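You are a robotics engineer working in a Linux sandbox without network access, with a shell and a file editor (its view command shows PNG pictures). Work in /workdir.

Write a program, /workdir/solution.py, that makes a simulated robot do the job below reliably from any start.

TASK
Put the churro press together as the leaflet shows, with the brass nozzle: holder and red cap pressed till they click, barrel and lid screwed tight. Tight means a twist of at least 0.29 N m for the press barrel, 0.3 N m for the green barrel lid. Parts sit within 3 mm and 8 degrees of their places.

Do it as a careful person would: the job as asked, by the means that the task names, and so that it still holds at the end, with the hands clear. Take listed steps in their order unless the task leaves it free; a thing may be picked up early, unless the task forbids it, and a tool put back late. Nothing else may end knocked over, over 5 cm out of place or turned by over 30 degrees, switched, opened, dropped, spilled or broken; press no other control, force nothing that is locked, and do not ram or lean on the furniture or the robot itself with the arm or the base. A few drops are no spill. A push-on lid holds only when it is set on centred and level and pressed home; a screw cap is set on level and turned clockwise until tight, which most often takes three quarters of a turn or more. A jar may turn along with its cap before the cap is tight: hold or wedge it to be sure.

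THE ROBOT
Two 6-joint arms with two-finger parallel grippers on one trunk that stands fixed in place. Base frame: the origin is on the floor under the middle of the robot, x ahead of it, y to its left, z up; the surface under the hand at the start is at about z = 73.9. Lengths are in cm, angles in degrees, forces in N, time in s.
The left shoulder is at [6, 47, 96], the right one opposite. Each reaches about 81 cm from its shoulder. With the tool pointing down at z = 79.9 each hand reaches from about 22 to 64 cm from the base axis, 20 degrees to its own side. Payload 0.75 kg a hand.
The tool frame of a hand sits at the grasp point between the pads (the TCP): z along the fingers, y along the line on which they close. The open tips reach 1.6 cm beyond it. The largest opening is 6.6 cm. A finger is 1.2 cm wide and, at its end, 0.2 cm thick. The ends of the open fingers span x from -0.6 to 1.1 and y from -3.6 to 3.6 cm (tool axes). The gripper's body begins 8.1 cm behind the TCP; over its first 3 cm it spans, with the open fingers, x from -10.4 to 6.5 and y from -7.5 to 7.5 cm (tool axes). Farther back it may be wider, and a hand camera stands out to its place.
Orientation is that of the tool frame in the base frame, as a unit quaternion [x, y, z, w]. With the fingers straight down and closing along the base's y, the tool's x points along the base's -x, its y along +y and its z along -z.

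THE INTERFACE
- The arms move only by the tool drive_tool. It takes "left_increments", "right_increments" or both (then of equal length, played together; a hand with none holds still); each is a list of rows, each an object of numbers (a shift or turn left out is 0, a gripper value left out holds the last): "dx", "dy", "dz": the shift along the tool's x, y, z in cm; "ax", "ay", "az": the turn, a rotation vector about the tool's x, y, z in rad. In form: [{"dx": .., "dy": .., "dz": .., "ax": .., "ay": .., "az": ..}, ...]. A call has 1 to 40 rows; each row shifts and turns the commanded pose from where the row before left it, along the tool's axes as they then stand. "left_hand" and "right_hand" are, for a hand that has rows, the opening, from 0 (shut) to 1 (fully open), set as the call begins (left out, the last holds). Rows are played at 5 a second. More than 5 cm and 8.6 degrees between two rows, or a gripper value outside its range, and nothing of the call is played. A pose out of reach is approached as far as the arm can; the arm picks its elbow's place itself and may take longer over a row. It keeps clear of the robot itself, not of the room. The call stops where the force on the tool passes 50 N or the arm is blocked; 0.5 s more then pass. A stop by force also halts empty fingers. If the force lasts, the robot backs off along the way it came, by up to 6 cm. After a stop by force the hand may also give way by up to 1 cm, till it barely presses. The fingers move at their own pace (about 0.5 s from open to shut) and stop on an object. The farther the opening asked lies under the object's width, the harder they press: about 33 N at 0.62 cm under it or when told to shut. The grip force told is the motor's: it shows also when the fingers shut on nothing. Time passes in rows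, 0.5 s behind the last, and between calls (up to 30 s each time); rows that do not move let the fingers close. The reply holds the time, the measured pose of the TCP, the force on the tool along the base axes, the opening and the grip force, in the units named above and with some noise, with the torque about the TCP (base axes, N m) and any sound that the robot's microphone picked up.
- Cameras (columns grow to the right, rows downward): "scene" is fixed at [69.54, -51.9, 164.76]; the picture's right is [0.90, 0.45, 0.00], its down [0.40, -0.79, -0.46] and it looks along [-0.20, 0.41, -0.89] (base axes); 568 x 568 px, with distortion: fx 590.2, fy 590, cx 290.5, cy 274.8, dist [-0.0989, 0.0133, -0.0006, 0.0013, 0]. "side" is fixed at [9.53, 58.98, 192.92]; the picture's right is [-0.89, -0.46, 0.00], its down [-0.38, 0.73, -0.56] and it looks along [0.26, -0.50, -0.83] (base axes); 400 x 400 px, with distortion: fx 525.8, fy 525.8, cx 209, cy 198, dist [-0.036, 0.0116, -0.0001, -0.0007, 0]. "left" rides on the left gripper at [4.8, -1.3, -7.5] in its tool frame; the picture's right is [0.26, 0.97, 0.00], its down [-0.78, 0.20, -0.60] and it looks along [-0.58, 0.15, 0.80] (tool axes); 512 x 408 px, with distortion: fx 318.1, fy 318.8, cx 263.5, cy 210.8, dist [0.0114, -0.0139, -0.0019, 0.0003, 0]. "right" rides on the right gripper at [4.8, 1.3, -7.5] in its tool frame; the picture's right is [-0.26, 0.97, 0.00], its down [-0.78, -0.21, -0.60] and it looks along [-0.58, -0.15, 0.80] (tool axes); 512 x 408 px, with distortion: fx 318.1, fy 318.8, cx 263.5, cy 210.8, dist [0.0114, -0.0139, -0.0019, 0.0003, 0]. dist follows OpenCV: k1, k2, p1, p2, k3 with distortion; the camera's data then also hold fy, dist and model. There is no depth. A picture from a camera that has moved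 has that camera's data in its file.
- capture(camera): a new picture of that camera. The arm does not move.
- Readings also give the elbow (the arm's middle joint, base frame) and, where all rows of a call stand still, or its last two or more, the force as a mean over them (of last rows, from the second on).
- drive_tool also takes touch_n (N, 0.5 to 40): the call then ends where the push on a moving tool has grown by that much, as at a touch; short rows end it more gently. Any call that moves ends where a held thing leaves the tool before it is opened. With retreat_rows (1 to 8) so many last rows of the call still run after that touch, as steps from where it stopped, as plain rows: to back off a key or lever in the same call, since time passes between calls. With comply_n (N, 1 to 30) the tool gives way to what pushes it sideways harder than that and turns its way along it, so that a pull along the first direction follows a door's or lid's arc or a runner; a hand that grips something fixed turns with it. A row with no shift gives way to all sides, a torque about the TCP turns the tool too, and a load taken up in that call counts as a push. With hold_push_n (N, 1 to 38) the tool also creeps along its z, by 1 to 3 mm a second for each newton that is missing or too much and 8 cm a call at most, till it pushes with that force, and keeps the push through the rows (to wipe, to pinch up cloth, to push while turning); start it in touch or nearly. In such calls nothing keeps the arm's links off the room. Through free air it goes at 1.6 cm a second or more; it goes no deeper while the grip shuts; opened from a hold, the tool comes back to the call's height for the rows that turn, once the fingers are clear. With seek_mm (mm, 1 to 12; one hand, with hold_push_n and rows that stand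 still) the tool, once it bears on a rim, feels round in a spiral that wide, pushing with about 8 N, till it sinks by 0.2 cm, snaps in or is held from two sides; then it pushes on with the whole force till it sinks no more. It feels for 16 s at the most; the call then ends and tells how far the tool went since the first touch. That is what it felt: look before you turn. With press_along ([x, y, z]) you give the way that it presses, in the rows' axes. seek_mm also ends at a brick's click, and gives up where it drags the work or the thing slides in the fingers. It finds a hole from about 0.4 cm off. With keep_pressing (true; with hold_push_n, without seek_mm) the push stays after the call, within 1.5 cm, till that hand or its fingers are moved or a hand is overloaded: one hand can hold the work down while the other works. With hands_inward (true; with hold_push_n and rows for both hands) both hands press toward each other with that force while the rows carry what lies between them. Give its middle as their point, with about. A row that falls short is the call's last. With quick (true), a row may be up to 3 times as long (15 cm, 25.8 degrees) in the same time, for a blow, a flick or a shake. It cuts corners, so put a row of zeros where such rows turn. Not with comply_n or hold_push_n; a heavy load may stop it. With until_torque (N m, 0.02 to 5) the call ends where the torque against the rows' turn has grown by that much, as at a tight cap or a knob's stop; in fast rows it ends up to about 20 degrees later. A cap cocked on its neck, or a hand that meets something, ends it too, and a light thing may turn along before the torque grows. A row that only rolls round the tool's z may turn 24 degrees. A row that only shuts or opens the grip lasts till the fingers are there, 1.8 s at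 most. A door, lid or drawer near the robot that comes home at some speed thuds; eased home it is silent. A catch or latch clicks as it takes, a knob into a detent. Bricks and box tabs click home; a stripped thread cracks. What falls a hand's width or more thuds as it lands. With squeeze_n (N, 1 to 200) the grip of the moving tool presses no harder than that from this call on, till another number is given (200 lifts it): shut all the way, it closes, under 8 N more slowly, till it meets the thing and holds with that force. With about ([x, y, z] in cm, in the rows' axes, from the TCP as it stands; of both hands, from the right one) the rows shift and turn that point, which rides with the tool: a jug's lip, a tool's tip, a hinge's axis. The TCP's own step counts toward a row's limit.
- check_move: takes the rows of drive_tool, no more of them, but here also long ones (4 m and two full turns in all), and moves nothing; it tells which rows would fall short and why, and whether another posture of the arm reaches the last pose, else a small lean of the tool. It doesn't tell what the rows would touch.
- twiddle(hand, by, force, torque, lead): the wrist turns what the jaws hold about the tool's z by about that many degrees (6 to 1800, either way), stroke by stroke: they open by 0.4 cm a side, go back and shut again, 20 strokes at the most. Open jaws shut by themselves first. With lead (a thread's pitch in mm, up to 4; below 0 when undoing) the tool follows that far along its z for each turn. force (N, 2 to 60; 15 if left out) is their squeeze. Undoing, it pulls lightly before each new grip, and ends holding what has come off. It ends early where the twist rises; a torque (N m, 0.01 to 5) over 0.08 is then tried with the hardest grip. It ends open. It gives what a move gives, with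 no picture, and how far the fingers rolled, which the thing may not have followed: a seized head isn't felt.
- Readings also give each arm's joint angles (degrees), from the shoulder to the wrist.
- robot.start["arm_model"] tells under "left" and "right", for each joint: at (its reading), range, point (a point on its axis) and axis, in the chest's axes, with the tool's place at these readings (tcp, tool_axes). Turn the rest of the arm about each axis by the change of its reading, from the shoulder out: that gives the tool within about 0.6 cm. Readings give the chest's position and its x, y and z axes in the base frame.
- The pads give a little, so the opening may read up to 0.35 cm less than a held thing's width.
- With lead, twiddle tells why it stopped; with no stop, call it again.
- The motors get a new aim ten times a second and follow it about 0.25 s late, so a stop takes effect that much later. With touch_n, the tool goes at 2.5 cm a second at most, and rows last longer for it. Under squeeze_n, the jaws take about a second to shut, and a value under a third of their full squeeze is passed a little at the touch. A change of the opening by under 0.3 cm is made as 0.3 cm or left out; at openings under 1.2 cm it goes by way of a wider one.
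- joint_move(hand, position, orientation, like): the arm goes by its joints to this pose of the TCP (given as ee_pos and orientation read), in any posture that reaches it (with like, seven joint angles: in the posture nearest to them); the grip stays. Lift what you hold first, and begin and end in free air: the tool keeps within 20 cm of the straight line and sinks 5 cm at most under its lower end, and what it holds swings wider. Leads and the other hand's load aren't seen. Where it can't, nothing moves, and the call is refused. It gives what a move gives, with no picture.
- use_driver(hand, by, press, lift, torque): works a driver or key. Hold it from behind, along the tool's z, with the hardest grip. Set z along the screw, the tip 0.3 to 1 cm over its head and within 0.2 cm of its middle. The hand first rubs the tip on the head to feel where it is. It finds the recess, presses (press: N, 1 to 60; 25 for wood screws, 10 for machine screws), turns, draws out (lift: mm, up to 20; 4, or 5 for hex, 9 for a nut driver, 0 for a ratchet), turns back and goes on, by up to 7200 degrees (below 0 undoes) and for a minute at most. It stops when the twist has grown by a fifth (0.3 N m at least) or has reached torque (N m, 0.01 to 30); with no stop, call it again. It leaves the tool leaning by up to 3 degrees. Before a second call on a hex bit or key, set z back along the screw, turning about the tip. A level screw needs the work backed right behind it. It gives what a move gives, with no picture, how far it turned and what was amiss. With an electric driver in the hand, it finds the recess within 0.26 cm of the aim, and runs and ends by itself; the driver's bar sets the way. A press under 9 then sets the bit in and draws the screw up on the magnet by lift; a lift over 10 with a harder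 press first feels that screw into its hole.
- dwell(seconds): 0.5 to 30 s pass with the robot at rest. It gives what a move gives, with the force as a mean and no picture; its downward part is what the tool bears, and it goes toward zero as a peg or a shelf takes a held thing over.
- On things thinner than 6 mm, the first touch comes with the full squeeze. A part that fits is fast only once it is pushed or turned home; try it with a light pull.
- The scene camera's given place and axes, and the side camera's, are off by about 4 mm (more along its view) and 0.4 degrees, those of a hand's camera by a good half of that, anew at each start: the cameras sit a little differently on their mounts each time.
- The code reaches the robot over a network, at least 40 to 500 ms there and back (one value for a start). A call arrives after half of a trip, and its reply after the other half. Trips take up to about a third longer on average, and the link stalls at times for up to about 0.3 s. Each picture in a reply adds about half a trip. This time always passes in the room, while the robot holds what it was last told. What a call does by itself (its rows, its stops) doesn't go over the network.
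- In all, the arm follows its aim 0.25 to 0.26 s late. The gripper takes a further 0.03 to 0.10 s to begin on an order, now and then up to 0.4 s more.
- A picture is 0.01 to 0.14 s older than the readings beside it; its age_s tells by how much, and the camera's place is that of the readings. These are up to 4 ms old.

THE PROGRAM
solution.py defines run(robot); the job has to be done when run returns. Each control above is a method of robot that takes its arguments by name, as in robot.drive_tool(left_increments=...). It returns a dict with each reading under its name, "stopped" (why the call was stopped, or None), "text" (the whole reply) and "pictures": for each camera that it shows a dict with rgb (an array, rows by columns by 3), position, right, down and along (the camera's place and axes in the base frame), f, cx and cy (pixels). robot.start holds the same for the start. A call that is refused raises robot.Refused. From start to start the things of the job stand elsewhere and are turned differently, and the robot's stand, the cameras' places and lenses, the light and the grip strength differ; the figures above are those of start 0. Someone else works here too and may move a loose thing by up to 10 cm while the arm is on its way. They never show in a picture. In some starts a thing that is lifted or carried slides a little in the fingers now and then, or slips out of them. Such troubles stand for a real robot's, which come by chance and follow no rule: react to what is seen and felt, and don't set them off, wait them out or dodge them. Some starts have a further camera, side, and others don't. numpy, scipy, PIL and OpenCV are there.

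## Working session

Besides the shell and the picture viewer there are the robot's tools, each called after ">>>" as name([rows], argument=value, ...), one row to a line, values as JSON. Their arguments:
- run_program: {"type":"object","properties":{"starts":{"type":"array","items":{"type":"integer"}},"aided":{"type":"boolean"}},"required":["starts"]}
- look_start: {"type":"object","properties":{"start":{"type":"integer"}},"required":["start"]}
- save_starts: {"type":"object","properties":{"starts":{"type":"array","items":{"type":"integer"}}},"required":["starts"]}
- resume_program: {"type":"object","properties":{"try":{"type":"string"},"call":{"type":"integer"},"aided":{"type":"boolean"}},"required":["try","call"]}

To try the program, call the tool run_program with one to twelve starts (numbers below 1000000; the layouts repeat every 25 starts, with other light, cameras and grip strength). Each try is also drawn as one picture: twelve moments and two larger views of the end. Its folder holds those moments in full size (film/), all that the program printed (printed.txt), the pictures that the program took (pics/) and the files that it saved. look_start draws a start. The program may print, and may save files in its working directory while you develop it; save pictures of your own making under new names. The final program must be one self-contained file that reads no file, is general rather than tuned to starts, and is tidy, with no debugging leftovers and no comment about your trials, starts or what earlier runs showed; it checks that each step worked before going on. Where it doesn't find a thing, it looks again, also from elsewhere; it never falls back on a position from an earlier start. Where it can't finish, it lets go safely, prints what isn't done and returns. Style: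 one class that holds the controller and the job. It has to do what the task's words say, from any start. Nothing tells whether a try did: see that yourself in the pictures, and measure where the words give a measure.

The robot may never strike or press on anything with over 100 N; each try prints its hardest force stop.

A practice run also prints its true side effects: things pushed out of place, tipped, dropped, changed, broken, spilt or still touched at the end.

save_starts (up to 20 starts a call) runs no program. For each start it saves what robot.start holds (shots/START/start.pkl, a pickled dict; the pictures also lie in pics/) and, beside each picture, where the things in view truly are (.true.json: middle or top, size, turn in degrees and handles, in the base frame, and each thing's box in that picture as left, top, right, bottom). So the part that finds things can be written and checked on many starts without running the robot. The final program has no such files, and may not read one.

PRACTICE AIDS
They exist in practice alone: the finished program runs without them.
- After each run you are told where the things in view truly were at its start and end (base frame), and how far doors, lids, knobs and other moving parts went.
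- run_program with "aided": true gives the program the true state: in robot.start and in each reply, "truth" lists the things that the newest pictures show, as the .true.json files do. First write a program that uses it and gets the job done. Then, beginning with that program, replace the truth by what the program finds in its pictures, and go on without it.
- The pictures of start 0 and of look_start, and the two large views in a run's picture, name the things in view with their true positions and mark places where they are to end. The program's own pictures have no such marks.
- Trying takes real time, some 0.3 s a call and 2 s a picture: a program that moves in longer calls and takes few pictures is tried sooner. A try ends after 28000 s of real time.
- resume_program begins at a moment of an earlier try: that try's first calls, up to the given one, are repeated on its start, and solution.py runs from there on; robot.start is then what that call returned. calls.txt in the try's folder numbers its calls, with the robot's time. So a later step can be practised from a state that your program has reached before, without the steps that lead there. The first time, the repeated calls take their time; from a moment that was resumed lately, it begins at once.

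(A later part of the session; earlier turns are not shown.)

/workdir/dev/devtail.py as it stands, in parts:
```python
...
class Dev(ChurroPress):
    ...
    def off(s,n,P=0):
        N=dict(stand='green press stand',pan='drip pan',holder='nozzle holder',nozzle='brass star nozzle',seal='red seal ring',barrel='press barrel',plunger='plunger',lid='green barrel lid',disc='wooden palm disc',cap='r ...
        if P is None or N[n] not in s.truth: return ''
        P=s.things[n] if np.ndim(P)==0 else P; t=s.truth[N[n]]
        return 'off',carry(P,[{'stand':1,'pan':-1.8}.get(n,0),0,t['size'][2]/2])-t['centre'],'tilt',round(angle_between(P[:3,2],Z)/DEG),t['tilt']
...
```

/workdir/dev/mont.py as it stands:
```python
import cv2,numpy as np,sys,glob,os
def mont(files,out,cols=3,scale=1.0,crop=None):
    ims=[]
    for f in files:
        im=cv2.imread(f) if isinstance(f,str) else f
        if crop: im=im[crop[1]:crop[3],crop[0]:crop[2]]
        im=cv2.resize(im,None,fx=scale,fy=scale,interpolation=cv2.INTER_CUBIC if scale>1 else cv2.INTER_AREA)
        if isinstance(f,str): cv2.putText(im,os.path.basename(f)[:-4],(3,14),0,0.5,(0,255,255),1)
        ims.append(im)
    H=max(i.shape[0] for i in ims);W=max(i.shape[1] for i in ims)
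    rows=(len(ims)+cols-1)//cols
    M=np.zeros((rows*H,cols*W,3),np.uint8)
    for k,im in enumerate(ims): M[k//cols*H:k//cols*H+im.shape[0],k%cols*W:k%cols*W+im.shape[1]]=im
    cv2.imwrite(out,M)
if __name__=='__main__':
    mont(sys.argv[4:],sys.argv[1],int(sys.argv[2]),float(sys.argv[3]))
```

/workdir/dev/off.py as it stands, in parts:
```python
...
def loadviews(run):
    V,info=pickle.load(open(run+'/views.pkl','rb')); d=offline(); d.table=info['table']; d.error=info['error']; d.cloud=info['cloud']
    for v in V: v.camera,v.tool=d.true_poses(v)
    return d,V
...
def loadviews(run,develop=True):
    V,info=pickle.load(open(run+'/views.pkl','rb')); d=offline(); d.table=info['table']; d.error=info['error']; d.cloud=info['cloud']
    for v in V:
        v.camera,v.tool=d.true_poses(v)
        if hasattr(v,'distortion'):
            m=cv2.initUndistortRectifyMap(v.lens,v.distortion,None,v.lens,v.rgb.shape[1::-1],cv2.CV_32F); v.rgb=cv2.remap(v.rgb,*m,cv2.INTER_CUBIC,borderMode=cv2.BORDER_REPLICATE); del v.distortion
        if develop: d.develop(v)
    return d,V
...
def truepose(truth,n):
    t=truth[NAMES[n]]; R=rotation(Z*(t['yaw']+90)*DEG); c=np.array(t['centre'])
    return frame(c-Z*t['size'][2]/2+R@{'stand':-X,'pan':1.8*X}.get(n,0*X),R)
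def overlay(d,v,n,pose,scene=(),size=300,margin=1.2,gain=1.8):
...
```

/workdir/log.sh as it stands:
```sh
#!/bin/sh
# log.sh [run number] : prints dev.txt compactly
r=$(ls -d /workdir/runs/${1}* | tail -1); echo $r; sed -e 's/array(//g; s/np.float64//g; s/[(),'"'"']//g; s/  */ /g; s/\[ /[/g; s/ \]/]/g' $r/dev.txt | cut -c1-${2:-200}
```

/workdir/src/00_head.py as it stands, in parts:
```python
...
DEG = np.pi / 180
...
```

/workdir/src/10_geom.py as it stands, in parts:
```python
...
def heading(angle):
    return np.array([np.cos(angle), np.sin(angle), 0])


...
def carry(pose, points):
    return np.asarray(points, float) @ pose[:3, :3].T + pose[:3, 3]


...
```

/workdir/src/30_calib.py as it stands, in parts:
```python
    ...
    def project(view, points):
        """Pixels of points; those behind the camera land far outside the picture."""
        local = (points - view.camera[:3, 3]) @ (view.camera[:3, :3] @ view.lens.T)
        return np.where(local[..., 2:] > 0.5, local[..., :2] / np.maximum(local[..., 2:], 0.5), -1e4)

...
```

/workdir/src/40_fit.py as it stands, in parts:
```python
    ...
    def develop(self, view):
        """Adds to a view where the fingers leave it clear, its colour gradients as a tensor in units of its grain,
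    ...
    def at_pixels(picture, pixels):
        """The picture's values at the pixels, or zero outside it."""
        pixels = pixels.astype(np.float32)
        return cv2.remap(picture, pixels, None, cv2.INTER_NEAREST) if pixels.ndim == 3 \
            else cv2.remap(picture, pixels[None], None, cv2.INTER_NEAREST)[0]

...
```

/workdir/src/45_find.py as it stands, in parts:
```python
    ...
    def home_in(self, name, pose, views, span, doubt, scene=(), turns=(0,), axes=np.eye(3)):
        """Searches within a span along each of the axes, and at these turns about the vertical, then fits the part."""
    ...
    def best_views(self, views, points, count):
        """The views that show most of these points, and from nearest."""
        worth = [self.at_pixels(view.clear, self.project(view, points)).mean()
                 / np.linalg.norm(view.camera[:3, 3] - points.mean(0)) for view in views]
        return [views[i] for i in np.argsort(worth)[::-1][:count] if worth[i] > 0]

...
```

```bash
cd /workdir && cat src/60_job.py dev/devtail.py dev/full.py dev/sub.py
```

```text
    # ------------------------------------------------------------------ the job

    def start_job(self):
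        self.done = []

    def reach_in(self, hand, tool, opening):
        """Brings the opened fingers from above to a grasp."""
        self.grip(hand, opening)
        self.move(hand, backed(tool, 2.5), speed=8)
        self.settle(hand, backed(tool, 2.5), 0.15)
        if self.advance(hand, backed(tool, 0.3)) > 0.5:
            raise Setback("something is in the fingers' way")
        self.settle(hand, tool, 0.1, along=0 * Z, tries=4)

    def draw_stand(self):
        """Draws the stand by its ring to the site."""
        route = self.stand_route()
        hand, grasp = self.stand_grasp(route)
        self.travel(hand, backed(route[0] @ grasp, 6))
        self.sight("stand", [self.look(hand)])
        self.reach_in(hand, self.things["stand"] @ grasp, 2.6)
        self.p('width', self.grip(hand, 0, wait=5))
        marks, wish = np.array(route) @ grasp, shifted(self.tool(hand), 0.5 * Z)
        for _ in range(2 * len(route)):
            tool = self.tool(hand)
            nearest = np.linalg.norm(marks[:, :2, 3] - tool[:2, 3], axis=1).argmin()
            mark = marks[min(nearest + 2, len(marks) - 1)]
            miss, turn = (mark - tool)[:3, 3] * [1, 1, 0], yaw_of(mark @ inverse(tool))
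            if nearest + 2 >= len(marks) and np.linalg.norm(miss) < 0.6:
                break
            across = unit(np.cross(Z, tool[:3, 3] - self.shoulder[hand]))
            lift = np.clip(0.02 * (self.state[hand + "_force"][2] + 2), -0.1, 0.3)
            step = 0.8 * miss + 0.7 * across * (miss @ across) + lift * Z
            wish = frame(wish[:3, 3] + step, rotation(Z * np.clip(0.6 * turn, -3 * DEG, 3 * DEG)) @ wish[:3, :3])
            self.strive(hand, shifted(wish, -step / 2), wish)
        self.strive(hand, *[shifted(self.tool(hand), (wish - self.tool(hand))[:3, 3] * rest) for rest in (0.6, 0.3, 0)])
        self.grip(hand, 2.4)
        self.things["stand"] = route[nearest]
        self.move(hand, backed(self.tool(hand), 6), speed=6)
        self.grip(hand, FULL_OPENING)
        self.sight("stand", [self.look(hand)], 2, np.arange(-24, 25, 3) * DEG)

    def measure_stand(self):
        """Each hand measures the stand from three sides, and the left arm's calibration is made to agree with the right's."""
        places = []
        for hand in ("right", "left"):
            views = self.views_of(hand, carry(self.things["stand"], 6 * Z), 20, ((-70, 0), (0, 10), (70, 0)))
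            if not self.sight("stand", views):
                raise Setback("the stand isn't where it was drawn to")
            places.append(self.things["stand"][:3, 3])
        self.error["left"][12:15] += places[0] - places[1]
        self.things["stand"] = frame(places[0], rotation(Z * yaw_of(self.things["stand"])))

    def take(self, name, plan, ways):
        """Looks at a part from near, plans anew, and picks it up."""
        hand, before = plan.hand, self.things[name]
        self.park(OTHER[hand])
        self.travel(hand, backed(before @ plan.grasp, 6.5))
        views = [self.look(hand)]
        if not self.sight(name, views):
            raise Setback(f"the {name} isn't where it was")
        for tray in ("left_tray", "right_tray"):
            if distance_to(self.parts[tray].solids, carry(inverse(self.things[tray]), before[:3, 3])) < 3:
                self.sight(tray, views, 0.6)
        plan = self.plan(name, ways, [hand]) or plan
        self.p('TAKE', name, hand, np.arccos(-plan.grasp[2, 2]) / DEG, plan.opening, plan.cost, self.off(name))
        if angle_between((self.things[name] @ plan.grasp)[:3, 0], self.tool(hand)[:3, 0]) > 8 * DEG:
            self.travel(hand, backed(self.things[name] @ plan.grasp, 6.5))
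            self.sight(name, views + [self.look(hand)])
        tool = self.things[name] @ plan.grasp
        self.reach_in(hand, tool, plan.opening)
        x, _, z = self.miss(hand, tool) @ tool[:3, :3]
        self.shut_on(hand, name)
        self.p('width', self.opening(hand), self.state[hand + '_grip_force'], self.miss(hand, tool))
        self.held[hand] = SimpleNamespace(name=name, pose=shifted(inverse(plan.grasp), [x, 0, z]))
        del self.things[name]
        self.move(hand, shifted(tool, plan.lift), speed=4)
        self.check_load(hand)

    def shut_on(self, hand, name):
        if abs(self.grip(hand, 0, wait=6) + 0.1 - STEPS[name].width) > 0.25:
            raise Setback(f"the {name} isn't gripped")

    def check_load(self, hand):
        """Finds how the part sits in the fingers: about as before, unless a pose to which it has slid fits clearly better."""
        load, view = self.held[hand], self.look(hand)
        pose, axes, spin = view.tool @ load.pose, view.tool[:3, :3], 0.03 * (self.parts[load.name].turns > 1)
        found = self.home_in(load.name, pose, [view], (0.3, 0.1, 0), [0.3, 0.08, 0.03, 0.01, 0.03, spin], axes=axes)
        pivots = [frame([0.3, 0, 1], rotation(Y * swing)) @ frame([-0.3, 0, -1]) for swing in np.arange(-12, 13, 4) * DEG]
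        slid = max((self.home_in(load.name, view.tool @ pivot @ load.pose, [view], (0.7, 0, 1.2), [0.3, 0.08, 0.3, 0.01, 0.05, spin],
                                 axes=axes) for pivot in pivots), key=lambda fit: fit.score)
        for f in (found, slid):
            new = inverse(view.tool) @ f.pose
            self.p('load', load.name, f.score, (new - load.pose)[:3, 3], rotation_vector(new[:3, :3] @ load.pose[:3, :3].T) / DEG, self.off(load.name, f.pose))
        load.pose = inverse(view.tool) @ (slid if slid.score > found.score + 0.07 else found).pose

    def bring(self, hand, ways):
        """Carries the held part to where one of the ways begins. Tells the tool's poses along that way."""
        load = self.held[hand]
        _, way = self.best_way(hand, load.name, inverse(load.pose), ways)
        self.travel(hand, shifted(way[0], Z) @ inverse(load.pose))
        self.check_load(hand)
        return [pose @ inverse(load.pose) for pose in way]

    def let_go(self, hand):
        """Opens the fingers and draws them back."""
        load, tool = self.held[hand], self.tool(hand)
        self.strive(hand, tool)
        self.grip(hand, self.opening(hand) + 0.85)
        if load:
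            self.things[load.name], self.held[hand] = tool @ load.pose, None
        self.move(hand, backed(tool, 2), speed=3)
        self.grip(hand, FULL_OPENING, wait=1)
        self.move(hand, self.within_reach(hand, backed(tool, 6.5)), speed=6)

    def set_down(self, hand, ways):
        """Puts the held part down on the table."""
        over, down = self.bring(hand, ways)
        self.move(hand, over)
        self.advance(hand, shifted(down, -0.15 * Z))
        self.let_go(hand)

    def slide_in(self, hand, beside, over, seat):
        """Brings the pan in under the ring, lowers it between the rails and pushes it to the stop."""
        point = self.held[hand].pose[:3, 3]
        for pose, within in ((beside, 0.1), (over, 0.04)):
            self.move(hand, pose, speed=5)
            self.settle(hand, pose, within, point)
        self.advance(hand, shifted(over, Z * ((seat - over)[2, 3] - 0.1)), 0.8)
        self.advance(hand, shifted(seat, 0.3 * self.things["stand"][:3, 0]))

    def lower(self, hand, goal):
        """Lowers the load into the press. Where it is held up, it is lifted a little and tried beside that place."""
        load = self.held[hand]
        height = STEPS[load.name].entry - STEPS[load.name].rest
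        rings = [radius * heading(2 * np.pi * k * stride / count)
                 for radius, count, stride in ((0, 1, 1), (0.14, 5, 2), (0.28, 7, 3)) for k in range(count)]
        for aside in rings:
            over = shifted(goal, aside + (height + 0.4) * Z)
            self.move(hand, over, speed=3)
            self.settle(hand, over, 0.04, load.pose[:3, 3])
            height = self.advance(hand, shifted(goal, aside - 0.15 * Z)) - 0.15
            self.look(hand)  # dev
            self.p('lower', height, *self.bel(hand), self.F(hand)[0], self.rel(load.name))
            if height < 0.28:
                return
        raise Setback(f"the {load.name} doesn't go in")

    def press(self, hand, name):
        """Presses on a part's top with the fingertips, ever harder, till it clicks."""
        top, clicks = carry(self.seat(name), self.parts[name].height * Z), self.clicks
        home = frame(top, tool_axes(0))
        home = spun(home, -self.posture(hand, home)[5]) @ frame([-0.4, 0, -1.6])
        self.travel(hand, backed(home, 5))
        self.grip(hand, 3.5 if name == "holder" else 0)
        self.move(hand, backed(home, 1.8), speed=6)
        self.settle(hand, backed(home, 1.8))
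        self.advance(hand, home, 0.7)
        for push in range(4, 64, 4):
            self.strive(hand, home, push=push)
            if self.clicks > clicks or np.linalg.norm(self.state[hand + "_force"]) > 42:
                break
        self.p('push', push, self.miss(hand, home), *self.F(hand))
        self.strive(hand, self.tool(hand))
        self.move(hand, self.within_reach(hand, backed(home, 5)), speed=6)
        self.grip(hand, FULL_OPENING)

    def screw(self, hand, name):
        """Turns a part clockwise, stroke by stroke, till it is tight. The steps are short, and shorter once the twist
        rises, since fingers that slip round a tight part lever it over."""
        middle, peaks = frame(carry(self.seat(name), (10.4 if name == "barrel" else 1.5) * Z), tool_axes(0)), []

        def rolled(degrees, drop=0.0):
            return spun(middle, degrees * DEG - self.posture(hand, middle)[5]) @ frame([-0.3, 0, drop])

        self.travel(hand, backed(rolled(-100), 6))
        self.reach_in(hand, rolled(-100), FULL_OPENING)
        while max(peaks, default=0) < FIRM and sum(peak > TIGHT for peak in peaks) < 3 and len(peaks) < 10:
            self.move(hand, rolled(0), rolled(-158))
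            idle, twists = [], [0.0]
            for angle in (-152, -149, -146):
                self.move(hand, rolled(angle))
                idle.append(self.state[hand + "_moment"][2])
            self.settle(hand, rolled(angle))
            self.shut_on(hand, name)
            while angle < 145 and max(twists) - 0.13 < twists[-1] < FIRM and sum(twist > TIGHT for twist in twists) < 10:
                angle += 2.5 if twists[-1] > 0.11 or len(twists) < 3 else 12
                self.move(hand, rolled(angle, 0.25), speed=2, free=False)
                twists.append(self.state[hand + "_moment"][2] - np.mean(idle))
            self.look(hand)  # dev
            self.p('stroke', np.mean(idle), len(twists), np.array(twists[-12:]), self.miss(hand, rolled(angle)), self.rel(name), self.T('stand')[1] / DEG)
            peaks.append(max(twists))
            self.strive(hand, self.tool(hand))
            self.grip(hand, FULL_OPENING)
        self.move(hand, backed(self.tool(hand), 6), speed=6)
        if max(peaks) < 1.3 * TIGHT:
            raise Setback(f"the {name} doesn't get tight")

    def inspect(self, hand, name):
        """Looks at a part on the press. Tells how far it is over its seat."""
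        seat = self.things[name] = self.seat(name)
        part = self.parts[name]
        views = self.views_of(hand, carry(seat, part.height * Z), 24 if name == "pan" else 15, ((-70, 0), (0, 10), (70, 0)))
        doubt = [0.3, 0.3, 0.3, 0.02, 0.02, 0.05 * (part.turns > 1)]
        found = self.home_in(name, shifted(seat, 0.5 * Z), views, (0.6, 0.6, 0.8), doubt, self.scene(name, seat))
        miss = found.pose[:3, 3] - seat[:3, 3]
        self.p('inspect', name, found.score, found.merit, miss, found.pose[:2, 2] / DEG, self.rel(name))
        if found.merit < 0.15:
            raise Setback(f"the {name} isn't on the press")
        self.things[name] = shifted(seat, carry(found.pose, part.height * Z) - carry(seat, part.height * Z))
        if name in ("lid", "disc"):
            self.sight("plunger", views, 0.6)
        return miss[2]

    def put_in(self, name):
        """Fetches a part and puts it in its place. Where no hand can do that at one go, it is first laid aside."""
        ways = self.ways_in(name)
        if not self.plan(name, ways):
            aside = self.ways_aside(name)
            plan = aside and self.plan(name, aside)
            if not plan:
                raise Setback(f"no hand can take the {name}")
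            self.take(name, plan, aside)
            self.set_down(plan.hand, aside)
        plan = self.plan(name, ways)
        if not plan:
            raise Setback(f"no hand can take the {name}")
        self.take(name, plan, ways)
        poses = self.bring(plan.hand, ways)
        if name == "pan":
            self.slide_in(plan.hand, *poses)
        else:
            self.lower(plan.hand, poses[-1])
        self.let_go(plan.hand)
        return plan.hand

    def assemble(self, name):
        """One step of the leaflet."""
        hand = "right"
        if np.linalg.norm((self.things[name] - self.seat(name))[:3, 3] * [1, 1, 0.5]) > 0.7:
            hand = self.put_in(name)
        height = self.inspect(hand, name)
        if name in ("holder", "cap"):
            if self.clicks == 0:
                self.press(hand, name)
            if self.clicks == 0:
                raise Setback(f"the {name} doesn't click")
            height = self.inspect(hand, name)
        elif name in ("barrel", "lid"):
            self.screw(hand, name)
            height = self.inspect(hand, name)
        if height > 0.35:
            raise Setback(f"the {name} sits {height:.1f} cm too high")

    def recover(self, name):
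        """Frees the hands after a setback, and finds out where the part is."""
        for hand, load in self.held.items():
            tool = self.tool(hand)
            if load and self.grip(hand, 0) > 0.6 * STEPS[name].width:
                rise = (self.seat(name) - tool @ load.pose)[2, 3] + STEPS[name].entry + 1
                self.move(hand, shifted(tool, Z * np.clip(rise, 0, STEPS[name].entry + 1)), speed=3)
                self.set_down(hand, self.ways_aside(name))
            elif load or self.clearance(hand, [tool], self.opening(hand)).min() < 2:
                self.let_go(hand)
            self.grip(hand, FULL_OPENING)
        place = carry(self.things[name], self.parts[name].middle)
        if np.linalg.norm((place - self.seat(name)[:3, 3])[:2]) < 3:
            try:
                return self.inspect("right", name)
            except Setback:
                pass
        self.find_again(name, place)

    def persist(self, name):
        for attempt in range(5, -1, -1):
            try:
                return self.assemble(name)
            except Setback as setback:
                self.p('SETBACK', setback)
                if not attempt:
                    raise
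                print(f"Trying again, since {setback}.")
                self.checkpoint()
                self.recover(name)

    def run(self):
        try:
            if "stand" not in self.things:  # dev
              self.survey()
              self.find_things()
              self.checkpoint()
            if "stand" not in self.done:  # dev
              self.draw_stand()
              self.measure_stand()
              self.done.append("stand")
            for name in STEPS:
                if name in self.done: continue  # dev
                self.checkpoint(name)
                self.clicks = 0
                self.persist(name)
                self.done.append(name)
            for hand in HANDS:
                self.park(hand)
        except Setback as setback:
            print(f"Not done: {', '.join(name for name in STEPS if name not in self.done)}; {setback}.")


import pickle, os, time, traceback, sys
def light(v): return SimpleNamespace(**{k:x for k,x in v.__dict__.items() if k in('hand','rgb','q','opening','read_tool','read_camera','lens','camera','tool','n','truth','tag')})
class Dev(ChurroPress):
    def __init__(s, robot):
        s.ncall=0; s.saved=[]; s.logf=open('dev.txt','a'); s.truth={}
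        s.note_truth(robot.start)
        ChurroPress.__init__(s, robot)
    def start_job(s):
        if hasattr(ChurroPress,'start_job'): ChurroPress.start_job(s)
    def note_truth(s,r):
        for t in r.get('truth',[]) or []: s.truth[t['name']]=t
    def p(s,*a):
        np.set_printoptions(precision=2,suppress=True,linewidth=200)
        print('[%d %.0fs]'%(s.ncall,s.state['t']),*[round(float(x),2) if isinstance(x,(float,np.floating)) else x for x in a],file=s.logf,flush=True)
    def call(s,name,**k):
        r=ChurroPress.call(s,name,**k); s.ncall+=1; s.note_truth(r)
        if name!='capture':
            extra=[l for l in r['text'].split('\n') if l and not l.startswith(('t:','left_','right_','chest','left joints','right joints'))]
            if extra: s.p('   >>',name,{a:b for a,b in k.items() if 'increments' not in a},extra)
        return r
    def look(s,hand):
        v=ChurroPress.look(s,hand); v.n=s.ncall; v.truth=dict(s.truth); v.tag=getattr(s,'tag',''); s.saved.append(light(v)); return v
    def checkpoint(s,name=''):
        D={k:v for k,v in s.__dict__.items() if k not in('robot','logf','saved','parts')}
        for k in('views','overview'):
            if k in D: D[k]=[light(v) for v in D[k]]
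        D['matches']=[]
        pickle.dump(D,open(f'ck_{s.ncall}.pkl','wb')); s.p('CHECKPOINT',name)
    def restore(s,path):
        st=s.state; s.__dict__.update(pickle.load(open(path,'rb'))); s.state=st
        for v in s.views: s.develop(v)
    def finish(s):
        pickle.dump((s.saved,dict(table=s.table,error=s.error,shoulder=s.shoulder,cloud=getattr(s,'cloud',None))),open('views.pkl','wb'))
    def T(s,name):
        if not s.truth: return 0,0,0
        t=s.truth[[n for n in s.truth if name in n][0]]; return np.array(t['centre']),t['yaw']*DEG,t['tilt']
    def F(s,h): return np.array(s.state[h+'_force']),np.array(s.state[h+'_moment'])
    def move(s,h,*g,**k):
        m=s.miss(h,g[-1]); ChurroPress.move(s,h,*g,**k)
        with open('moves.txt','a') as f: print(s.ncall,h[0],m,'->',s.miss(h,g[-1]),k.get('free',True)*1,s.lag[h][:,0]/DEG,s.lag[h][:,1]/DEG,file=f)
    def rel(s,n):
        N=dict(pan='drip pan',holder='nozzle holder',nozzle='brass star nozzle',seal='red seal ring',barrel='press barrel',plunger='plunger',lid='green barrel lid',disc='wooden palm disc',cap='red end cap')
        if N[n] not in s.truth: return None
        t=s.truth[N[n]]; S=s.truth['green press stand']; R=rotation(Z*(S['yaw']+90)*DEG)
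        return 'true',R.T@(np.array(t['centre'])-S['centre'])+[1+1.8*(n=='pan'),0,4.35-t['size'][2]/2],t['yaw']-S['yaw'],t['tilt']
    def off(s,n,P=0):
        N=dict(stand='green press stand',pan='drip pan',holder='nozzle holder',nozzle='brass star nozzle',seal='red seal ring',barrel='press barrel',plunger='plunger',lid='green barrel lid',disc='wooden palm disc',cap='red end cap',steel_nozzle='plain steel nozzle',left_tray='nozzle tray',right_tray='plunger tray')
        if P is None or N[n] not in s.truth: return ''
        P=s.things[n] if np.ndim(P)==0 else P; t=s.truth[N[n]]
        return 'off',carry(P,[{'stand':1,'pan':-1.8}.get(n,0),0,t['size'][2]/2])-t['centre'],'tilt',round(angle_between(P[:3,2],Z)/DEG),t['tilt']
    def bel(s,h):
        P=inverse(s.things['stand'])@s.tool(h)@s.held[h].pose; return 'believed',P[:3,3],P[:2,2]/DEG
def begin(d,run=None):
    s=int(os.getcwd().split('start')[-1])
    if run: d.restore(f'/workdir/runs/{run[0]:03d}_start{s}/ck_{run[1]}.pkl')
    else: d.restore(f'/workdir/runs/012_start{s}/ck_42.pkl'); d.things=pickle.load(open(f'/workdir/ck/things{s}.pkl','rb'))
def run(robot):
    d=Dev(robot)
    try: experiment(d)
    except Exception: traceback.print_exc(); d.p(traceback.format_exc())
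    finally: d.finish()
def experiment(d): d.run()
def sub(f,a,b,n=1):
    import glob
    f=glob.glob('/workdir/src/'+f+'*')[0] if '/' not in f else f
    s=open(f).read(); assert a in s,(f,a); open(f,'w').write(s.replace(a,b,n))
```

```bash
cd /workdir && cat dev/off.py dev/merits.py dev/plantest.py dev/vw.py dev/mv.py; ls runs | tail -50 | tr '\n' ' '; ls shots | tr '\n' ' '; ls ck; df -h /workdir | tail -1; nproc
```

```text
import sys,pickle,glob,numpy as np,cv2
sys.path[:0]=['/workdir/dev','/workdir']
exec(''.join(open(f).read() for f in sorted(glob.glob('/workdir/src/[0-8]*.py'))),globals())
from mont import mont
np.set_printoptions(precision=2,suppress=True,linewidth=200)
def offline(start=0):
    if not hasattr(ChurroPress,'start_job'): ChurroPress.start_job=lambda s:None
    return ChurroPress(SimpleNamespace(start=pickle.load(open(f'/workdir/shots/{start}/start.pkl','rb'))))
def lastrun(s,k=-1): return sorted(glob.glob(f'/workdir/runs/*_start{s}'))[k]
def loadviews(run):
    V,info=pickle.load(open(run+'/views.pkl','rb')); d=offline(); d.table=info['table']; d.error=info['error']; d.cloud=info['cloud']
    for v in V: v.camera,v.tool=d.true_poses(v)
    return d,V
def ortho(v,O,ex,ey,xr,yr,ppc=30,grid=1,gain=1.4):
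    xs=np.arange(xr[0],xr[1],1/ppc);ys=np.arange(yr[1],yr[0],-1/ppc)
    uv=ChurroPress.project(v,np.array(O)+xs[None,:,None]*np.array(ex)+ys[:,None,None]*np.array(ey)).astype(np.float32)
    im=cv2.remap(v.rgb[...,::-1],uv[...,0],uv[...,1],cv2.INTER_CUBIC); im=np.clip(255*(im/255.)**(1/gain),0,255).astype(np.uint8).copy()
    if grid:
        for x in np.arange(np.ceil(xr[0]),xr[1],grid):
            for y in np.arange(np.ceil(yr[0]),yr[1],grid):
                c=(int(round((x-xr[0])*ppc)),int(round((yr[1]-y)*ppc))); cv2.circle(im,c,2 if x==0 or y==0 else 1,(0,0,255) if x%5==0 or y%5==0 else(255,255,255),-1)
    return im
def loadviews(run,develop=True):
    V,info=pickle.load(open(run+'/views.pkl','rb')); d=offline(); d.table=info['table']; d.error=info['error']; d.cloud=info['cloud']
    for v in V:
        v.camera,v.tool=d.true_poses(v)
        if hasattr(v,'distortion'):
            m=cv2.initUndistortRectifyMap(v.lens,v.distortion,None,v.lens,v.rgb.shape[1::-1],cv2.CV_32F); v.rgb=cv2.remap(v.rgb,*m,cv2.INTER_CUBIC,borderMode=cv2.BORDER_REPLICATE); del v.distortion
        if develop: d.develop(v)
    return d,V
NAMES=dict(stand='green press stand',pan='drip pan',holder='nozzle holder',nozzle='brass star nozzle',seal='red seal ring',barrel='press barrel',plunger='plunger',lid='green barrel lid',disc='wooden palm disc',cap='red end cap',steel_nozzle='plain steel nozzle',left_tray='nozzle tray',right_tray='plunger tray')
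def truepose(truth,n):
    t=truth[NAMES[n]]; R=rotation(Z*(t['yaw']+90)*DEG); c=np.array(t['centre'])
    return frame(c-Z*t['size'][2]/2+R@{'stand':-X,'pan':1.8*X}.get(n,0*X),R)
def overlay(d,v,n,pose,scene=(),size=300,margin=1.2,gain=1.8):
    part=d.parts[n]; e=d.evidence(n,pose,v,scene,4)
    px=d.project(v,carry(pose,part.edges[:,:3])) if e is None else e.pixels
    c=(px.min(0)+px.max(0))/2; k=size/(np.ptp(px,axis=0).max()*margin+6)
    M=np.array([[k,0,size/2-k*c[0]],[0,k,size/2-k*c[1]]]); im=cv2.warpAffine(v.rgb[...,::-1],M,(size,size),flags=cv2.INTER_CUBIC)
    im=np.clip(255*(im/255.)**(1/gain),0,255).astype(np.uint8).copy()
    if e is not None:
        for p,s in zip(px,e.peaks[:,5:10].max(1)): cv2.circle(im,tuple(np.round((M@[*p,1])*16).astype(int)),16,(255,0,255) if s>.3 else (0,255,255),-1,cv2.LINE_AA,4)
    return im
ChurroPress.p=lambda s,*a:print(*[round(float(x),2) if isinstance(x,(float,np.floating)) else x for x in a]) if getattr(s,'verbose',1) else None
ChurroPress.off=lambda s,*a:''
def loadck(run,call):
    d=offline(); d.__dict__.update(pickle.load(open(glob.glob(f'/workdir/runs/{run}*/ck_{call}.pkl')[0],'rb'))); return d
exec(open('/workdir/dev/off.py').read())
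for s in sys.argv[1:]:
    d,V=loadviews(f'runs/012_start{s}'); V=V[:18]; A=[];B=[]
    L=('left_tray','pan','seal','nozzle','steel_nozzle')
    for n in list(d.parts)[:-2]:
        y=d.things['stand'][1,3] if n!='stand' else 0
        lo,hi=((36,-14),(62,26)) if n=='stand' else ((35,y+4),(67,y+44)) if n in L else ((35,y-44),(67,y-4))
        F=[d.search(n,V,tilt,lo,hi) for tilt in ((0,92.5) if n=='barrel' else (0,))]
        f=max([f for f in F if f],key=lambda f:f.merit); d.things[n]=f.pose; A.append('%s %.2f'%(n[:4],f.merit))
    for i,n in enumerate(list(d.parts)[:-2]):
        if n not in STEPS: continue
        lo,hi=((35,y+14),(67,y+44)) if n not in L else ((35,y-46),(67,y-14))
        for tilt in (0,180,d.parts[n].lying):
            if tilt is None: continue
            f=d.search(n,V,tilt,lo,hi); A[i]+='/%d'%(100*f.merit if f else 0)
    print(s,*A,flush=True)
exec(open('/workdir/dev/off.py').read())
from truth import truth
import os,time
def world(s):
    d=offline(s); T=truth(s); d.table=T['green press stand']['foot_top_z'][0]
    if os.path.exists(f'ck/things{s}.pkl'):
        d.things=pickle.load(open(f'ck/things{s}.pkl','rb')); d.table=d.things['platform'][2,3]
    else:
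        d.things={n:truepose(T,n) for n in NAMES if NAMES[n] in T}; d.things['platform']=frame(d.table*Z)
        b=T['press barrel']
        if b['tilt']>45:
            a=heading({17:39,21:-56}[s]*DEG); d.things['barrel']=frame(np.array(b['centre'])-5.75*a,turn_onto(Z,a))
        L=T.get('churro press leaflet')
        if L: R=rotation(Z*(L['yaw']+90)*DEG); d.things['leaflet']=frame([L['centre'][0]-10,L['centre'][1],d.table],R@rotation(Y*30*DEG))
    return d
if __name__=='__main__':
  for s in map(int,sys.argv[1:]):
    d=world(s); t0=time.time(); r=d.stand_route()
    try: h,g=d.stand_grasp(r); out='%s%d'%(h[0],round(np.arccos(-g[2,2])/DEG))
    except Setback as e: out='NONE'
    d.things['stand']=r[-1]; o=[]
    for n in STEPS:
        p=d.plan(n,d.ways_in(n)); o.append('%s%d %.1f'%(p.hand[0],round(p.lean/DEG),p.cost) if p else n[:3]+' NONE'); d.things[n]=d.seat(n)
    print(s,r[-1][:2,3],out,'|'.join(o),flush=True)
import sys,pickle,glob,cv2,numpy as np
from types import SimpleNamespace
run=sorted(glob.glob('/workdir/runs/'+sys.argv[1]+'*'))[-1]; V=pickle.load(open(run+'/views.pkl','rb'))[0]; ims=[]
for n in sys.argv[2:]:
    v=min(V,key=lambda v:abs(v.n-int(n))); im=np.clip(255*(v.rgb[...,::-1]/255.)**.65,0,255).astype(np.uint8).copy(); cv2.putText(im,str(v.n),(5,20),0,.7,(0,255,255),2); ims.append(im)
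c=min(3,len(ims)); ims+=[0*ims[0]]*(-len(ims)%c)
cv2.imwrite('/workdir/pics/a.png',np.vstack([np.hstack(ims[i:i+c]) for i in range(0,len(ims),c)]))
import re,sys,glob,numpy as np
np.set_printoptions(precision=2,suppress=True,linewidth=200)
for f in sorted(glob.glob(f'/workdir/runs/{sys.argv[1]}*/moves.txt')):
    R=[]
    for l in open(f):
        v=re.findall(r'-?\d+\.?\d*(?:e-?\d+)?',l.replace('->',''))
        if len(v)>=20 and float(v[0])>44: R.append([float(x) for x in v[:20]])
    R=np.array(R); a=np.linalg.norm(R[:,1:4],axis=1); b=np.linalg.norm(R[:,4:7],axis=1); fr=R[:,7]>0
    print(f[14:-10],*[(int(m.sum()),np.percentile(b[m],(50,90,100))) for m in (fr&(a<.5),fr&(a>=.5),~fr&(a>=.6)) if m.any()])
003_start3 004_start0 005_start0 005_start18 005_start7 006_start0 007_start0 008_start0 009_start0 010_start0 011_start0 012_start1 012_start10 012_start11 012_start13 012_start14 012_start15 012_start22 012_start3 012_start7 012_start8 013_start1 014_start22 015_start22 016_start22 017_start22 018_start22 019_start22 020_start22 021_start22 022_start22 023_start22 024_start22 025_start22 026_start22 027_start22 028_start22 029_start22 030_start22 031_start0 031_start1 031_start2 031_start4 0 1 10 11 12 13 14 15 16 17 18 19 2 20 21 22 23 24 25 26 27 28 29 3 30 31 32 33 34 35 36 37 38 39 4 5 6 7 8 9 things1.pkl
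things10.pkl
things11.pkl
things13.pkl
things14.pkl
things15.pkl
things22.pkl
things3.pkl
things7.pkl
things8.pkl
/dev/vda        252G  3.7G   78G   5% /
2
```

```bash
cd /workdir && ./log.sh 031_start0 160 | tail -22; tail -5 runs/031_start0/moves.txt; ./log.sh 031_start4 160 | grep -n -i "nozzle\|SETBACK" | head -30
```

```text
/workdir/runs/031_start0
[42 93s] find stand [0.69] off [-0.39 -0.03 0.04] tilt 0 0
[42 93s] find left_tray [0.46] off [-0.41 -0.13 0.07] tilt 0 0
[42 93s] find right_tray [0.74] off [-0.39 -0.1 -0.04] tilt 0 0
[42 93s] find pan [0.8] off [-0.22 -0.15 0.05] tilt 0 0
[42 93s] find barrel [0.57 0.21] off [-0.33 -0.06 0.1] tilt 0 0
[42 93s] find lid [0.71] off [-0.42 -0.07 0.11] tilt 0 0
[42 93s] find disc [0.67] off [-0.4 -0.06 0.13] tilt 0 0
[42 93s] find seal [0.51] off [-0.29 -0.07 0.12] tilt 0 0
[42 93s] find cap [0.37] off [-0.5 -0.1 0.07] tilt 0 0
[42 93s] find holder [0.6] off [-0.42 -0.08 0.07] tilt 0 0
[42 93s] find plunger [0.46] off [-0.4 -0.08 0.09] tilt 0 0
[42 93s] find nozzle [0.32] off [-0.33 -0.33 0.11] tilt 0 6
[42 93s] find steel_nozzle [0.42] off [-0.37 -0.06 0.06] tilt 0 0
[42 93s] CHECKPOINT 
[44 127s] sight stand 0.61 0.38 0.68 [-0. 0. 0.05] [0.01 -0. 1.]
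38 r [ 1.24275834  1.94996748 -2.26032587] -> [-0.13724166  0.04996748  0.22967413] 1 [-0.21916268 -0.92141409  0.72018858  0.89803485 -0.71342661 -0.24809186] [0.33032578 0.52260908 0.60389326 0.29123579 0.18940678 0.34840335]
40 r [ -6.35460158 -11.28167861  -2.37045367] -> [ 0.22539842  0.05832139 -0.01045367] 1 [-0.38534343 -0.46559805  0.1111824   0.85513346 -0.35467215 -0.77061849] [0.33076654 0.52144045 0.60233188 0.29113225 0.18845501 0.34978198]
46 r [ 0.21  0.57 -2.7 ] -> [ 0.14 -0.02  0.12] 1 [-0.09 -0.91  1.11  0.58 -0.86  0.11] [0.33 0.51 0.49 0.14 0.2  0.35]
47 r [ 0.14 -0.02  0.12] -> [0.01 0.09 0.13] 1 [-0.09 -0.91  0.84  0.58 -0.86  0.11] [0.33 0.51 0.68 0.14 0.2  0.35]
48 r [ 0.13  0.19 -1.02] -> [-0.35 -0.22 -0.66] 0 [-0.09 -0.91  0.84  0.58 -0.86  0.11] [0.33 0.51 0.68 0.14 0.2  0.35]
13:[42 85s] find nozzle [0.08] off [-10.2 19.62 0.15] tilt 0 0
14:[48 122s] find nozzle [0.09 0.22] off [-13.93 9.99 -0.58] tilt 76 0
15:[54 138s] sight nozzle 0.24 0.24 0.51 [0.4 0.72 -0.21] [0.94 -0.07 0.33]
16:[54 138s] find steel_nozzle [0.44] off [-0.21 -0.09 -0.06] tilt 0 0
49:[222 384s] CHECKPOINT nozzle
50:[225 394s] sight nozzle 0.11 0.04 0.66 [0.27 0.96 -0.21] [0.94 -0.06 0.35]
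51:[225 394s] SETBACK the nozzle isnt where it was
53:[233 407s] find nozzle [0.06 0.26] off [-21.55 0.51 -0.47] tilt 78 0
54:[239 423s] sight nozzle 0.18 0.13 0.74 [0. -0.89 -0.06] [0.98 -0.07 0.19]
55:[291 518s] find nozzle [0.07 0.24] off [-4.46 17.24 -1.59] tilt 81 0
56:[297 551s] sight nozzle 0.25 0.17 0.75 [-0.73 0.1 0.2] [-0.15 -0.98 0.14]
57:[299 560s] sight nozzle 0.21 0.1 0.6 [-0.97 -0.51 0.07] [-0.13 -0.99 0.11]
58:[299 560s] SETBACK the nozzle isnt where it was
60:[307 571s] find nozzle [0.09 0.27] off [-13.23 12.29 -2.13] tilt 76 0
61:[313 587s] sight nozzle 0.25 0.25 0.55 [0.29 -0.31 -0.16] [0.94 -0.08 0.32]
62:[315 591s] sight nozzle 0.12 0.01 0.37 [1.07 0.74 -0.03] [0.93 -0.1 0.34]
63:[315 591s] SETBACK the nozzle isnt where it was
65:[323 604s] find nozzle [0.07 0.27] off [-14.32 -1.78 -1.49] tilt 71 0
66:[329 620s] sight nozzle 0.21 0.19 0.58 [-0.18 0.11 -0.13] [0.94 -0.08 0.34]
67:[381 715s] find nozzle [0.07 0.23] off [-4.44 17.21 -1.69] tilt 81 0
68:[387 748s] sight nozzle 0.24 0.16 0.76 [-0.78 0.15 0.14] [-0.13 -0.98 0.16]
```

```bash
cd /workdir && ls runs/031_start1 | head -30; head -c 900 runs/031_start1/calls.txt; echo; python3 dev/mv.py 031; awk 'NR%12==0' runs/031_start1/moves.txt | grep " r " | cut -c1-170 | head -40
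```

```text
calls.txt
ck_137.pkl
ck_200.pkl
ck_239.pkl
ck_279.pkl
ck_42.pkl
ck_548.pkl
ck_595.pkl
ck_817.pkl
ck_854.pkl
ck_98.pkl
dev.txt
film
film.png
moves.txt
pics
printed.txt
solution.py
views.pkl
1 1.4 s drive_tool
2 3.5 s drive_tool
3 4.3 s drive_tool
4 7.3 s drive_tool
5 9.7 s drive_tool
6 9.8 s capture
7 12.9 s drive_tool
8 13.0 s capture
9 17.9 s drive_tool
10 18.0 s capture
11 21.2 s drive_tool
12 21.3 s capture
13 25.5 s drive_tool
14 25.6 s capture
15 28.6 s drive_tool
16 28.7 s capture
17 31.5 s drive_tool
18 31.6 s capture
19 34.6 s drive_tool
20 34.8 s capture
21 40.5 s drive_tool
22 40.6 s capture
23 45.1 s drive_tool
24 47.5 s drive_tool
25 47.6 s capture
26 50.9 s drive_tool
27 51.0 s capture
28 56.4 s drive_tool
29 56.4 s capture
30 59.9 s drive_tool
31 60.0 s capture
32 64.5 s drive_tool
33 64.6 s capture
34 68.1 s drive_tool
35 68.2 s capture
36 71.5 s drive_tool
37 71.6 s capture
38 74.8 s drive_tool
39 74.9 s capture
40 80.9 s drive_tool
41 81.0 s capture
42 86.2 s drive_tool
43 119.3 s drive_tool
44 119.4 s capture
45 120.9 s drive_tool
46 122.5 s drive_tool
47
031_start0 (1, array([0.16, 0.16, 0.16])) (1, array([0.19, 0.19, 0.19])) (1, array([0.78, 0.78, 0.78]))
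031_start1 (182, array([0.14, 0.27, 1.01])) (63, array([0.24, 0.57, 1.88])) (58, array([0.16, 0.34, 0.7 ]))
031_start2 (45, array([0.17, 0.34, 0.52])) (20, array([0.23, 0.46, 0.64])) (20, array([0.16, 0.31, 0.45]))
031_start4 (52, array([0.15, 0.27, 1.  ])) (17, array([0.24, 0.31, 0.49])) (15, array([0.22, 0.66, 0.97]))
24 r [13.73415204 -0.19502588  0.75025478] -> [-0.21584796 -0.13502588  0.07025478] 1 [ 0.85432119 -0.0656585  -0.25359459 -0.71814565  0.49244138  0.87468934] [0.3270444
560 r [ 0.13  0.22 -0.48] -> [ 0.12 -0.05 -0.1 ] 1 [-0.03 -0.91  0.73 -0.73 -0.62  0.05] [0.28 0.65 0.3  0.17 0.09 0.34]
576 r [-0.07 -0.02 -1.54] -> [-0.03 -0.02 -0.13] 0 [-0.22 -0.29 -0.2  -0.01 -0.29 -0.22] [0.27 0.77 0.44 0.24 0.15 0.46]
601 r [ 0.4  -0.16 -0.97] -> [ 0.17 -0.16  0.02] 0 [ 0.18 -0.32  0.1  -0.57 -0.2  -0.08] [0.29 0.75 0.47 0.16 0.09 0.41]
620 r [-0.18 -0.37  1.98] -> [-0.04 -0.03 -0.29] 1 [ 0.03 -0.45  0.38 -0.12 -0.2  -0.01] [0.28 0.78 0.45 0.23 0.12 0.34]
642 r [-0.03 -0.07  0.07] -> [-0.03 -0.06  0.07] 1 [-0.1  -0.64  0.68 -0.04 -0.56  0.27] [0.27 0.81 0.42 0.23 0.16 0.43]
655 r [-0.04  0.16 -0.26] -> [-0.06  0.14 -0.25] 0 [-0.08 -0.36  0.49  0.   -0.35  0.27] [0.27 0.85 0.41 0.26 0.14 0.43]
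667 r [ 0.1  -0.08 -0.16] -> [ 0.1  -0.01 -0.16] 0 [-0.08 -0.36  0.49  0.   -0.35  0.27] [0.27 0.85 0.41 0.26 0.14 0.43]
684 r [ 0.02  0.01 -0.24] -> [ 0.02  0.   -0.23] 0 [ 0.05 -0.38  0.61  0.11 -0.45  0.03] [0.24 0.79 0.41 0.14 0.12 0.48]
696 r [ 0.09  0.   -0.17] -> [ 0.03  0.   -0.15] 0 [ 0.05 -0.38  0.61  0.11 -0.45  0.03] [0.24 0.79 0.41 0.14 0.12 0.48]
708 r [-0.06 -0.01 -0.09] -> [ 0.02 -0.   -0.09] 0 [ 0.05 -0.38  0.61  0.11 -0.45  0.03] [0.24 0.79 0.41 0.14 0.12 0.48]
725 r [ 0.01  0.09 -0.22] -> [-0.04  0.02 -0.16] 0 [ 0.01 -0.24  0.29  0.19 -0.62  0.06] [0.24 0.79 0.39 0.14 0.11 0.44]
737 r [ 0.07 -0.06 -0.12] -> [ 0.05 -0.   -0.11] 0 [ 0.01 -0.24  0.29  0.19 -0.62  0.06] [0.24 0.79 0.39 0.14 0.11 0.44]
753 r [ 0.06 -0.04 -0.08] -> [0.1  0.02 0.04] 1 [-0.1   0.01 -0.01  0.24 -0.23 -0.07] [0.22 0.8  0.4  0.14 0.11 0.5 ]
766 r [ 0.06  0.1  -0.22] -> [ 0.    0.   -0.24] 0 [-0.14 -0.05  0.12  0.17 -0.37 -0.08] [0.23 0.84 0.42 0.14 0.09 0.5 ]
778 r [ 0.05 -0.05 -0.14] -> [ 0.06 -0.01 -0.15] 0 [-0.14 -0.05  0.12  0.17 -0.37 -0.08] [0.23 0.84 0.42 0.14 0.09 0.5 ]
793 r [-0.01 -0.05 -0.1 ] -> [0.11 0.04 0.23] 1 [-0.03  0.13  0.28  0.17 -0.5  -0.05] [0.23 0.83 0.38 0.14 0.09 0.45]
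806 r [ 0.   -0.2  -0.23] -> [ 0.   -0.22 -0.23] 0 [ 0.19  0.15 -0.05  0.08 -0.49  0.13] [0.27 0.83 0.39 0.14 0.09 0.47]
837 r [-0.   -0.06 -0.13] -> [-0.03 -0.08  0.05] 1 [-0.04  0.17  0.45 -0.03 -0.41 -0.01] [0.33 0.88 0.34 0.17 0.19 0.46]
862 r [ 0.33  0.04 -0.91] -> [-0.09 -0.06 -0.14] 0 [ 0.12 -0.14  0.22 -0.73 -0.76  0.1 ] [0.33 0.8  0.38 0.14 0.09 0.46]
882 r [ 0.12 -0.01  4.9 ] -> [-0.05 -0.14 -0.31] 1 [-0.   -0.92  1.62  0.02 -1.16  0.23] [0.22 0.79 0.36 0.18 0.13 0.46]
```

```bash
cd /workdir && cat > dev/noz.py <<'E'
exec(open('/workdir/dev/off.py').read())
ims=[]
for run in ['031_start4','031_start0','031_start2','031_start1']:
    d,V=loadviews('runs/'+run,False); V=V[:18]
    for v in V: d.develop(v)
    T=V[-1].truth
    for n in ('nozzle','steel_nozzle'):
        P=truepose(T,n); near=d.best_views(V,carry(P,d.parts[n].spots),8)
        f=d.home_in(n,P,near,(.8,.8,.3),[.3,.3,.3,.04,.04,0])
        print(run,n,'edges %.2f colour %.2f score %.2f'%(f.edges,f.colour,f.score),(f.pose-P)[:3,3])
        ring=np.array([1.5*heading(a)+4.7*Z for a in np.arange(12)*30*DEG]); C=[]
        for v in near:
            px=d.project(v,carry(f.pose,ring)); ok=d.at_pixels(v.clear,px)>0
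            if ok.any(): C.append(np.median(d.at_pixels(v.chroma,px)[ok],0))
        print(np.array(C).T)
        ims+=[overlay(d,v,n,f.pose,size=150,margin=1.6,gain=1.2) for v in near[:4]]
cv2.imwrite('pics/a.png',np.vstack([np.hstack(ims[i:i+8]) for i in range(0,len(ims),8)]))
E
python3 dev/noz.py
```

```text
031_start4 nozzle edges 0.47 colour 0.59 score 0.50 [-0.21 -0.   -0.08]
[[ 0.31  0.25  0.27  0.28  0.24  0.27  0.37  0.25]
 [-0.72 -0.64 -0.64 -0.67 -0.54 -0.6  -0.87 -0.66]]
031_start4 steel_nozzle edges 0.38 colour 0.84 score 0.43 [-0.07  0.09 -0.11]
[[ 0.1   0.12  0.07  0.14  0.14  0.14  0.11  0.11]
 [-0.16 -0.2  -0.1  -0.23 -0.22 -0.35 -0.32 -0.29]]
031_start0 nozzle edges 0.40 colour 0.64 score 0.47 [-0.39  0.14  0.15]
[[ 0.29  0.36  0.28  0.29  0.31  0.3   0.31  0.33]
 [-0.83 -0.88 -0.8  -0.83 -0.84 -0.86 -0.78 -0.85]]
031_start0 steel_nozzle edges 0.44 colour 0.71 score 0.51 [-0.23  0.06  0.06]
[[ 0.1   0.07  0.16  0.12  0.15  0.13  0.13  0.2 ]
 [-0.31 -0.21 -0.37 -0.3  -0.35 -0.34 -0.31 -0.43]]
031_start2 nozzle edges 0.32 colour 0.62 score 0.42 [-0.13  0.85 -0.15]
[[ 0.2   0.21  0.2   0.26  0.2   0.23  0.23  0.2 ]
 [-0.75 -0.77 -0.78 -0.79 -0.57 -0.6  -0.69 -0.76]]
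031_start2 steel_nozzle edges 0.42 colour 0.91 score 0.45 [-0.14  0.67 -0.16]
[[ 0.04  0.05  0.07  0.08  0.06  0.06  0.08  0.1 ]
 [-0.12 -0.21 -0.24 -0.25 -0.21 -0.19 -0.22 -0.29]]
031_start1 nozzle edges 0.37 colour 0.56 score 0.42 [0.73 0.02 0.03]
[[ 0.31  0.23  0.27  0.23  0.26  0.31  0.27  0.28]
 [-0.91 -0.81 -0.87 -0.83 -0.8  -0.58 -0.49 -0.53]]
031_start1 steel_nozzle edges 0.40 colour 0.84 score 0.45 [ 1.08 -0.08 -0.01]
[[ 0.06  0.04  0.09  0.1   0.13]
 [-0.24 -0.2  -0.31 -0.35 -0.2 ]]
```

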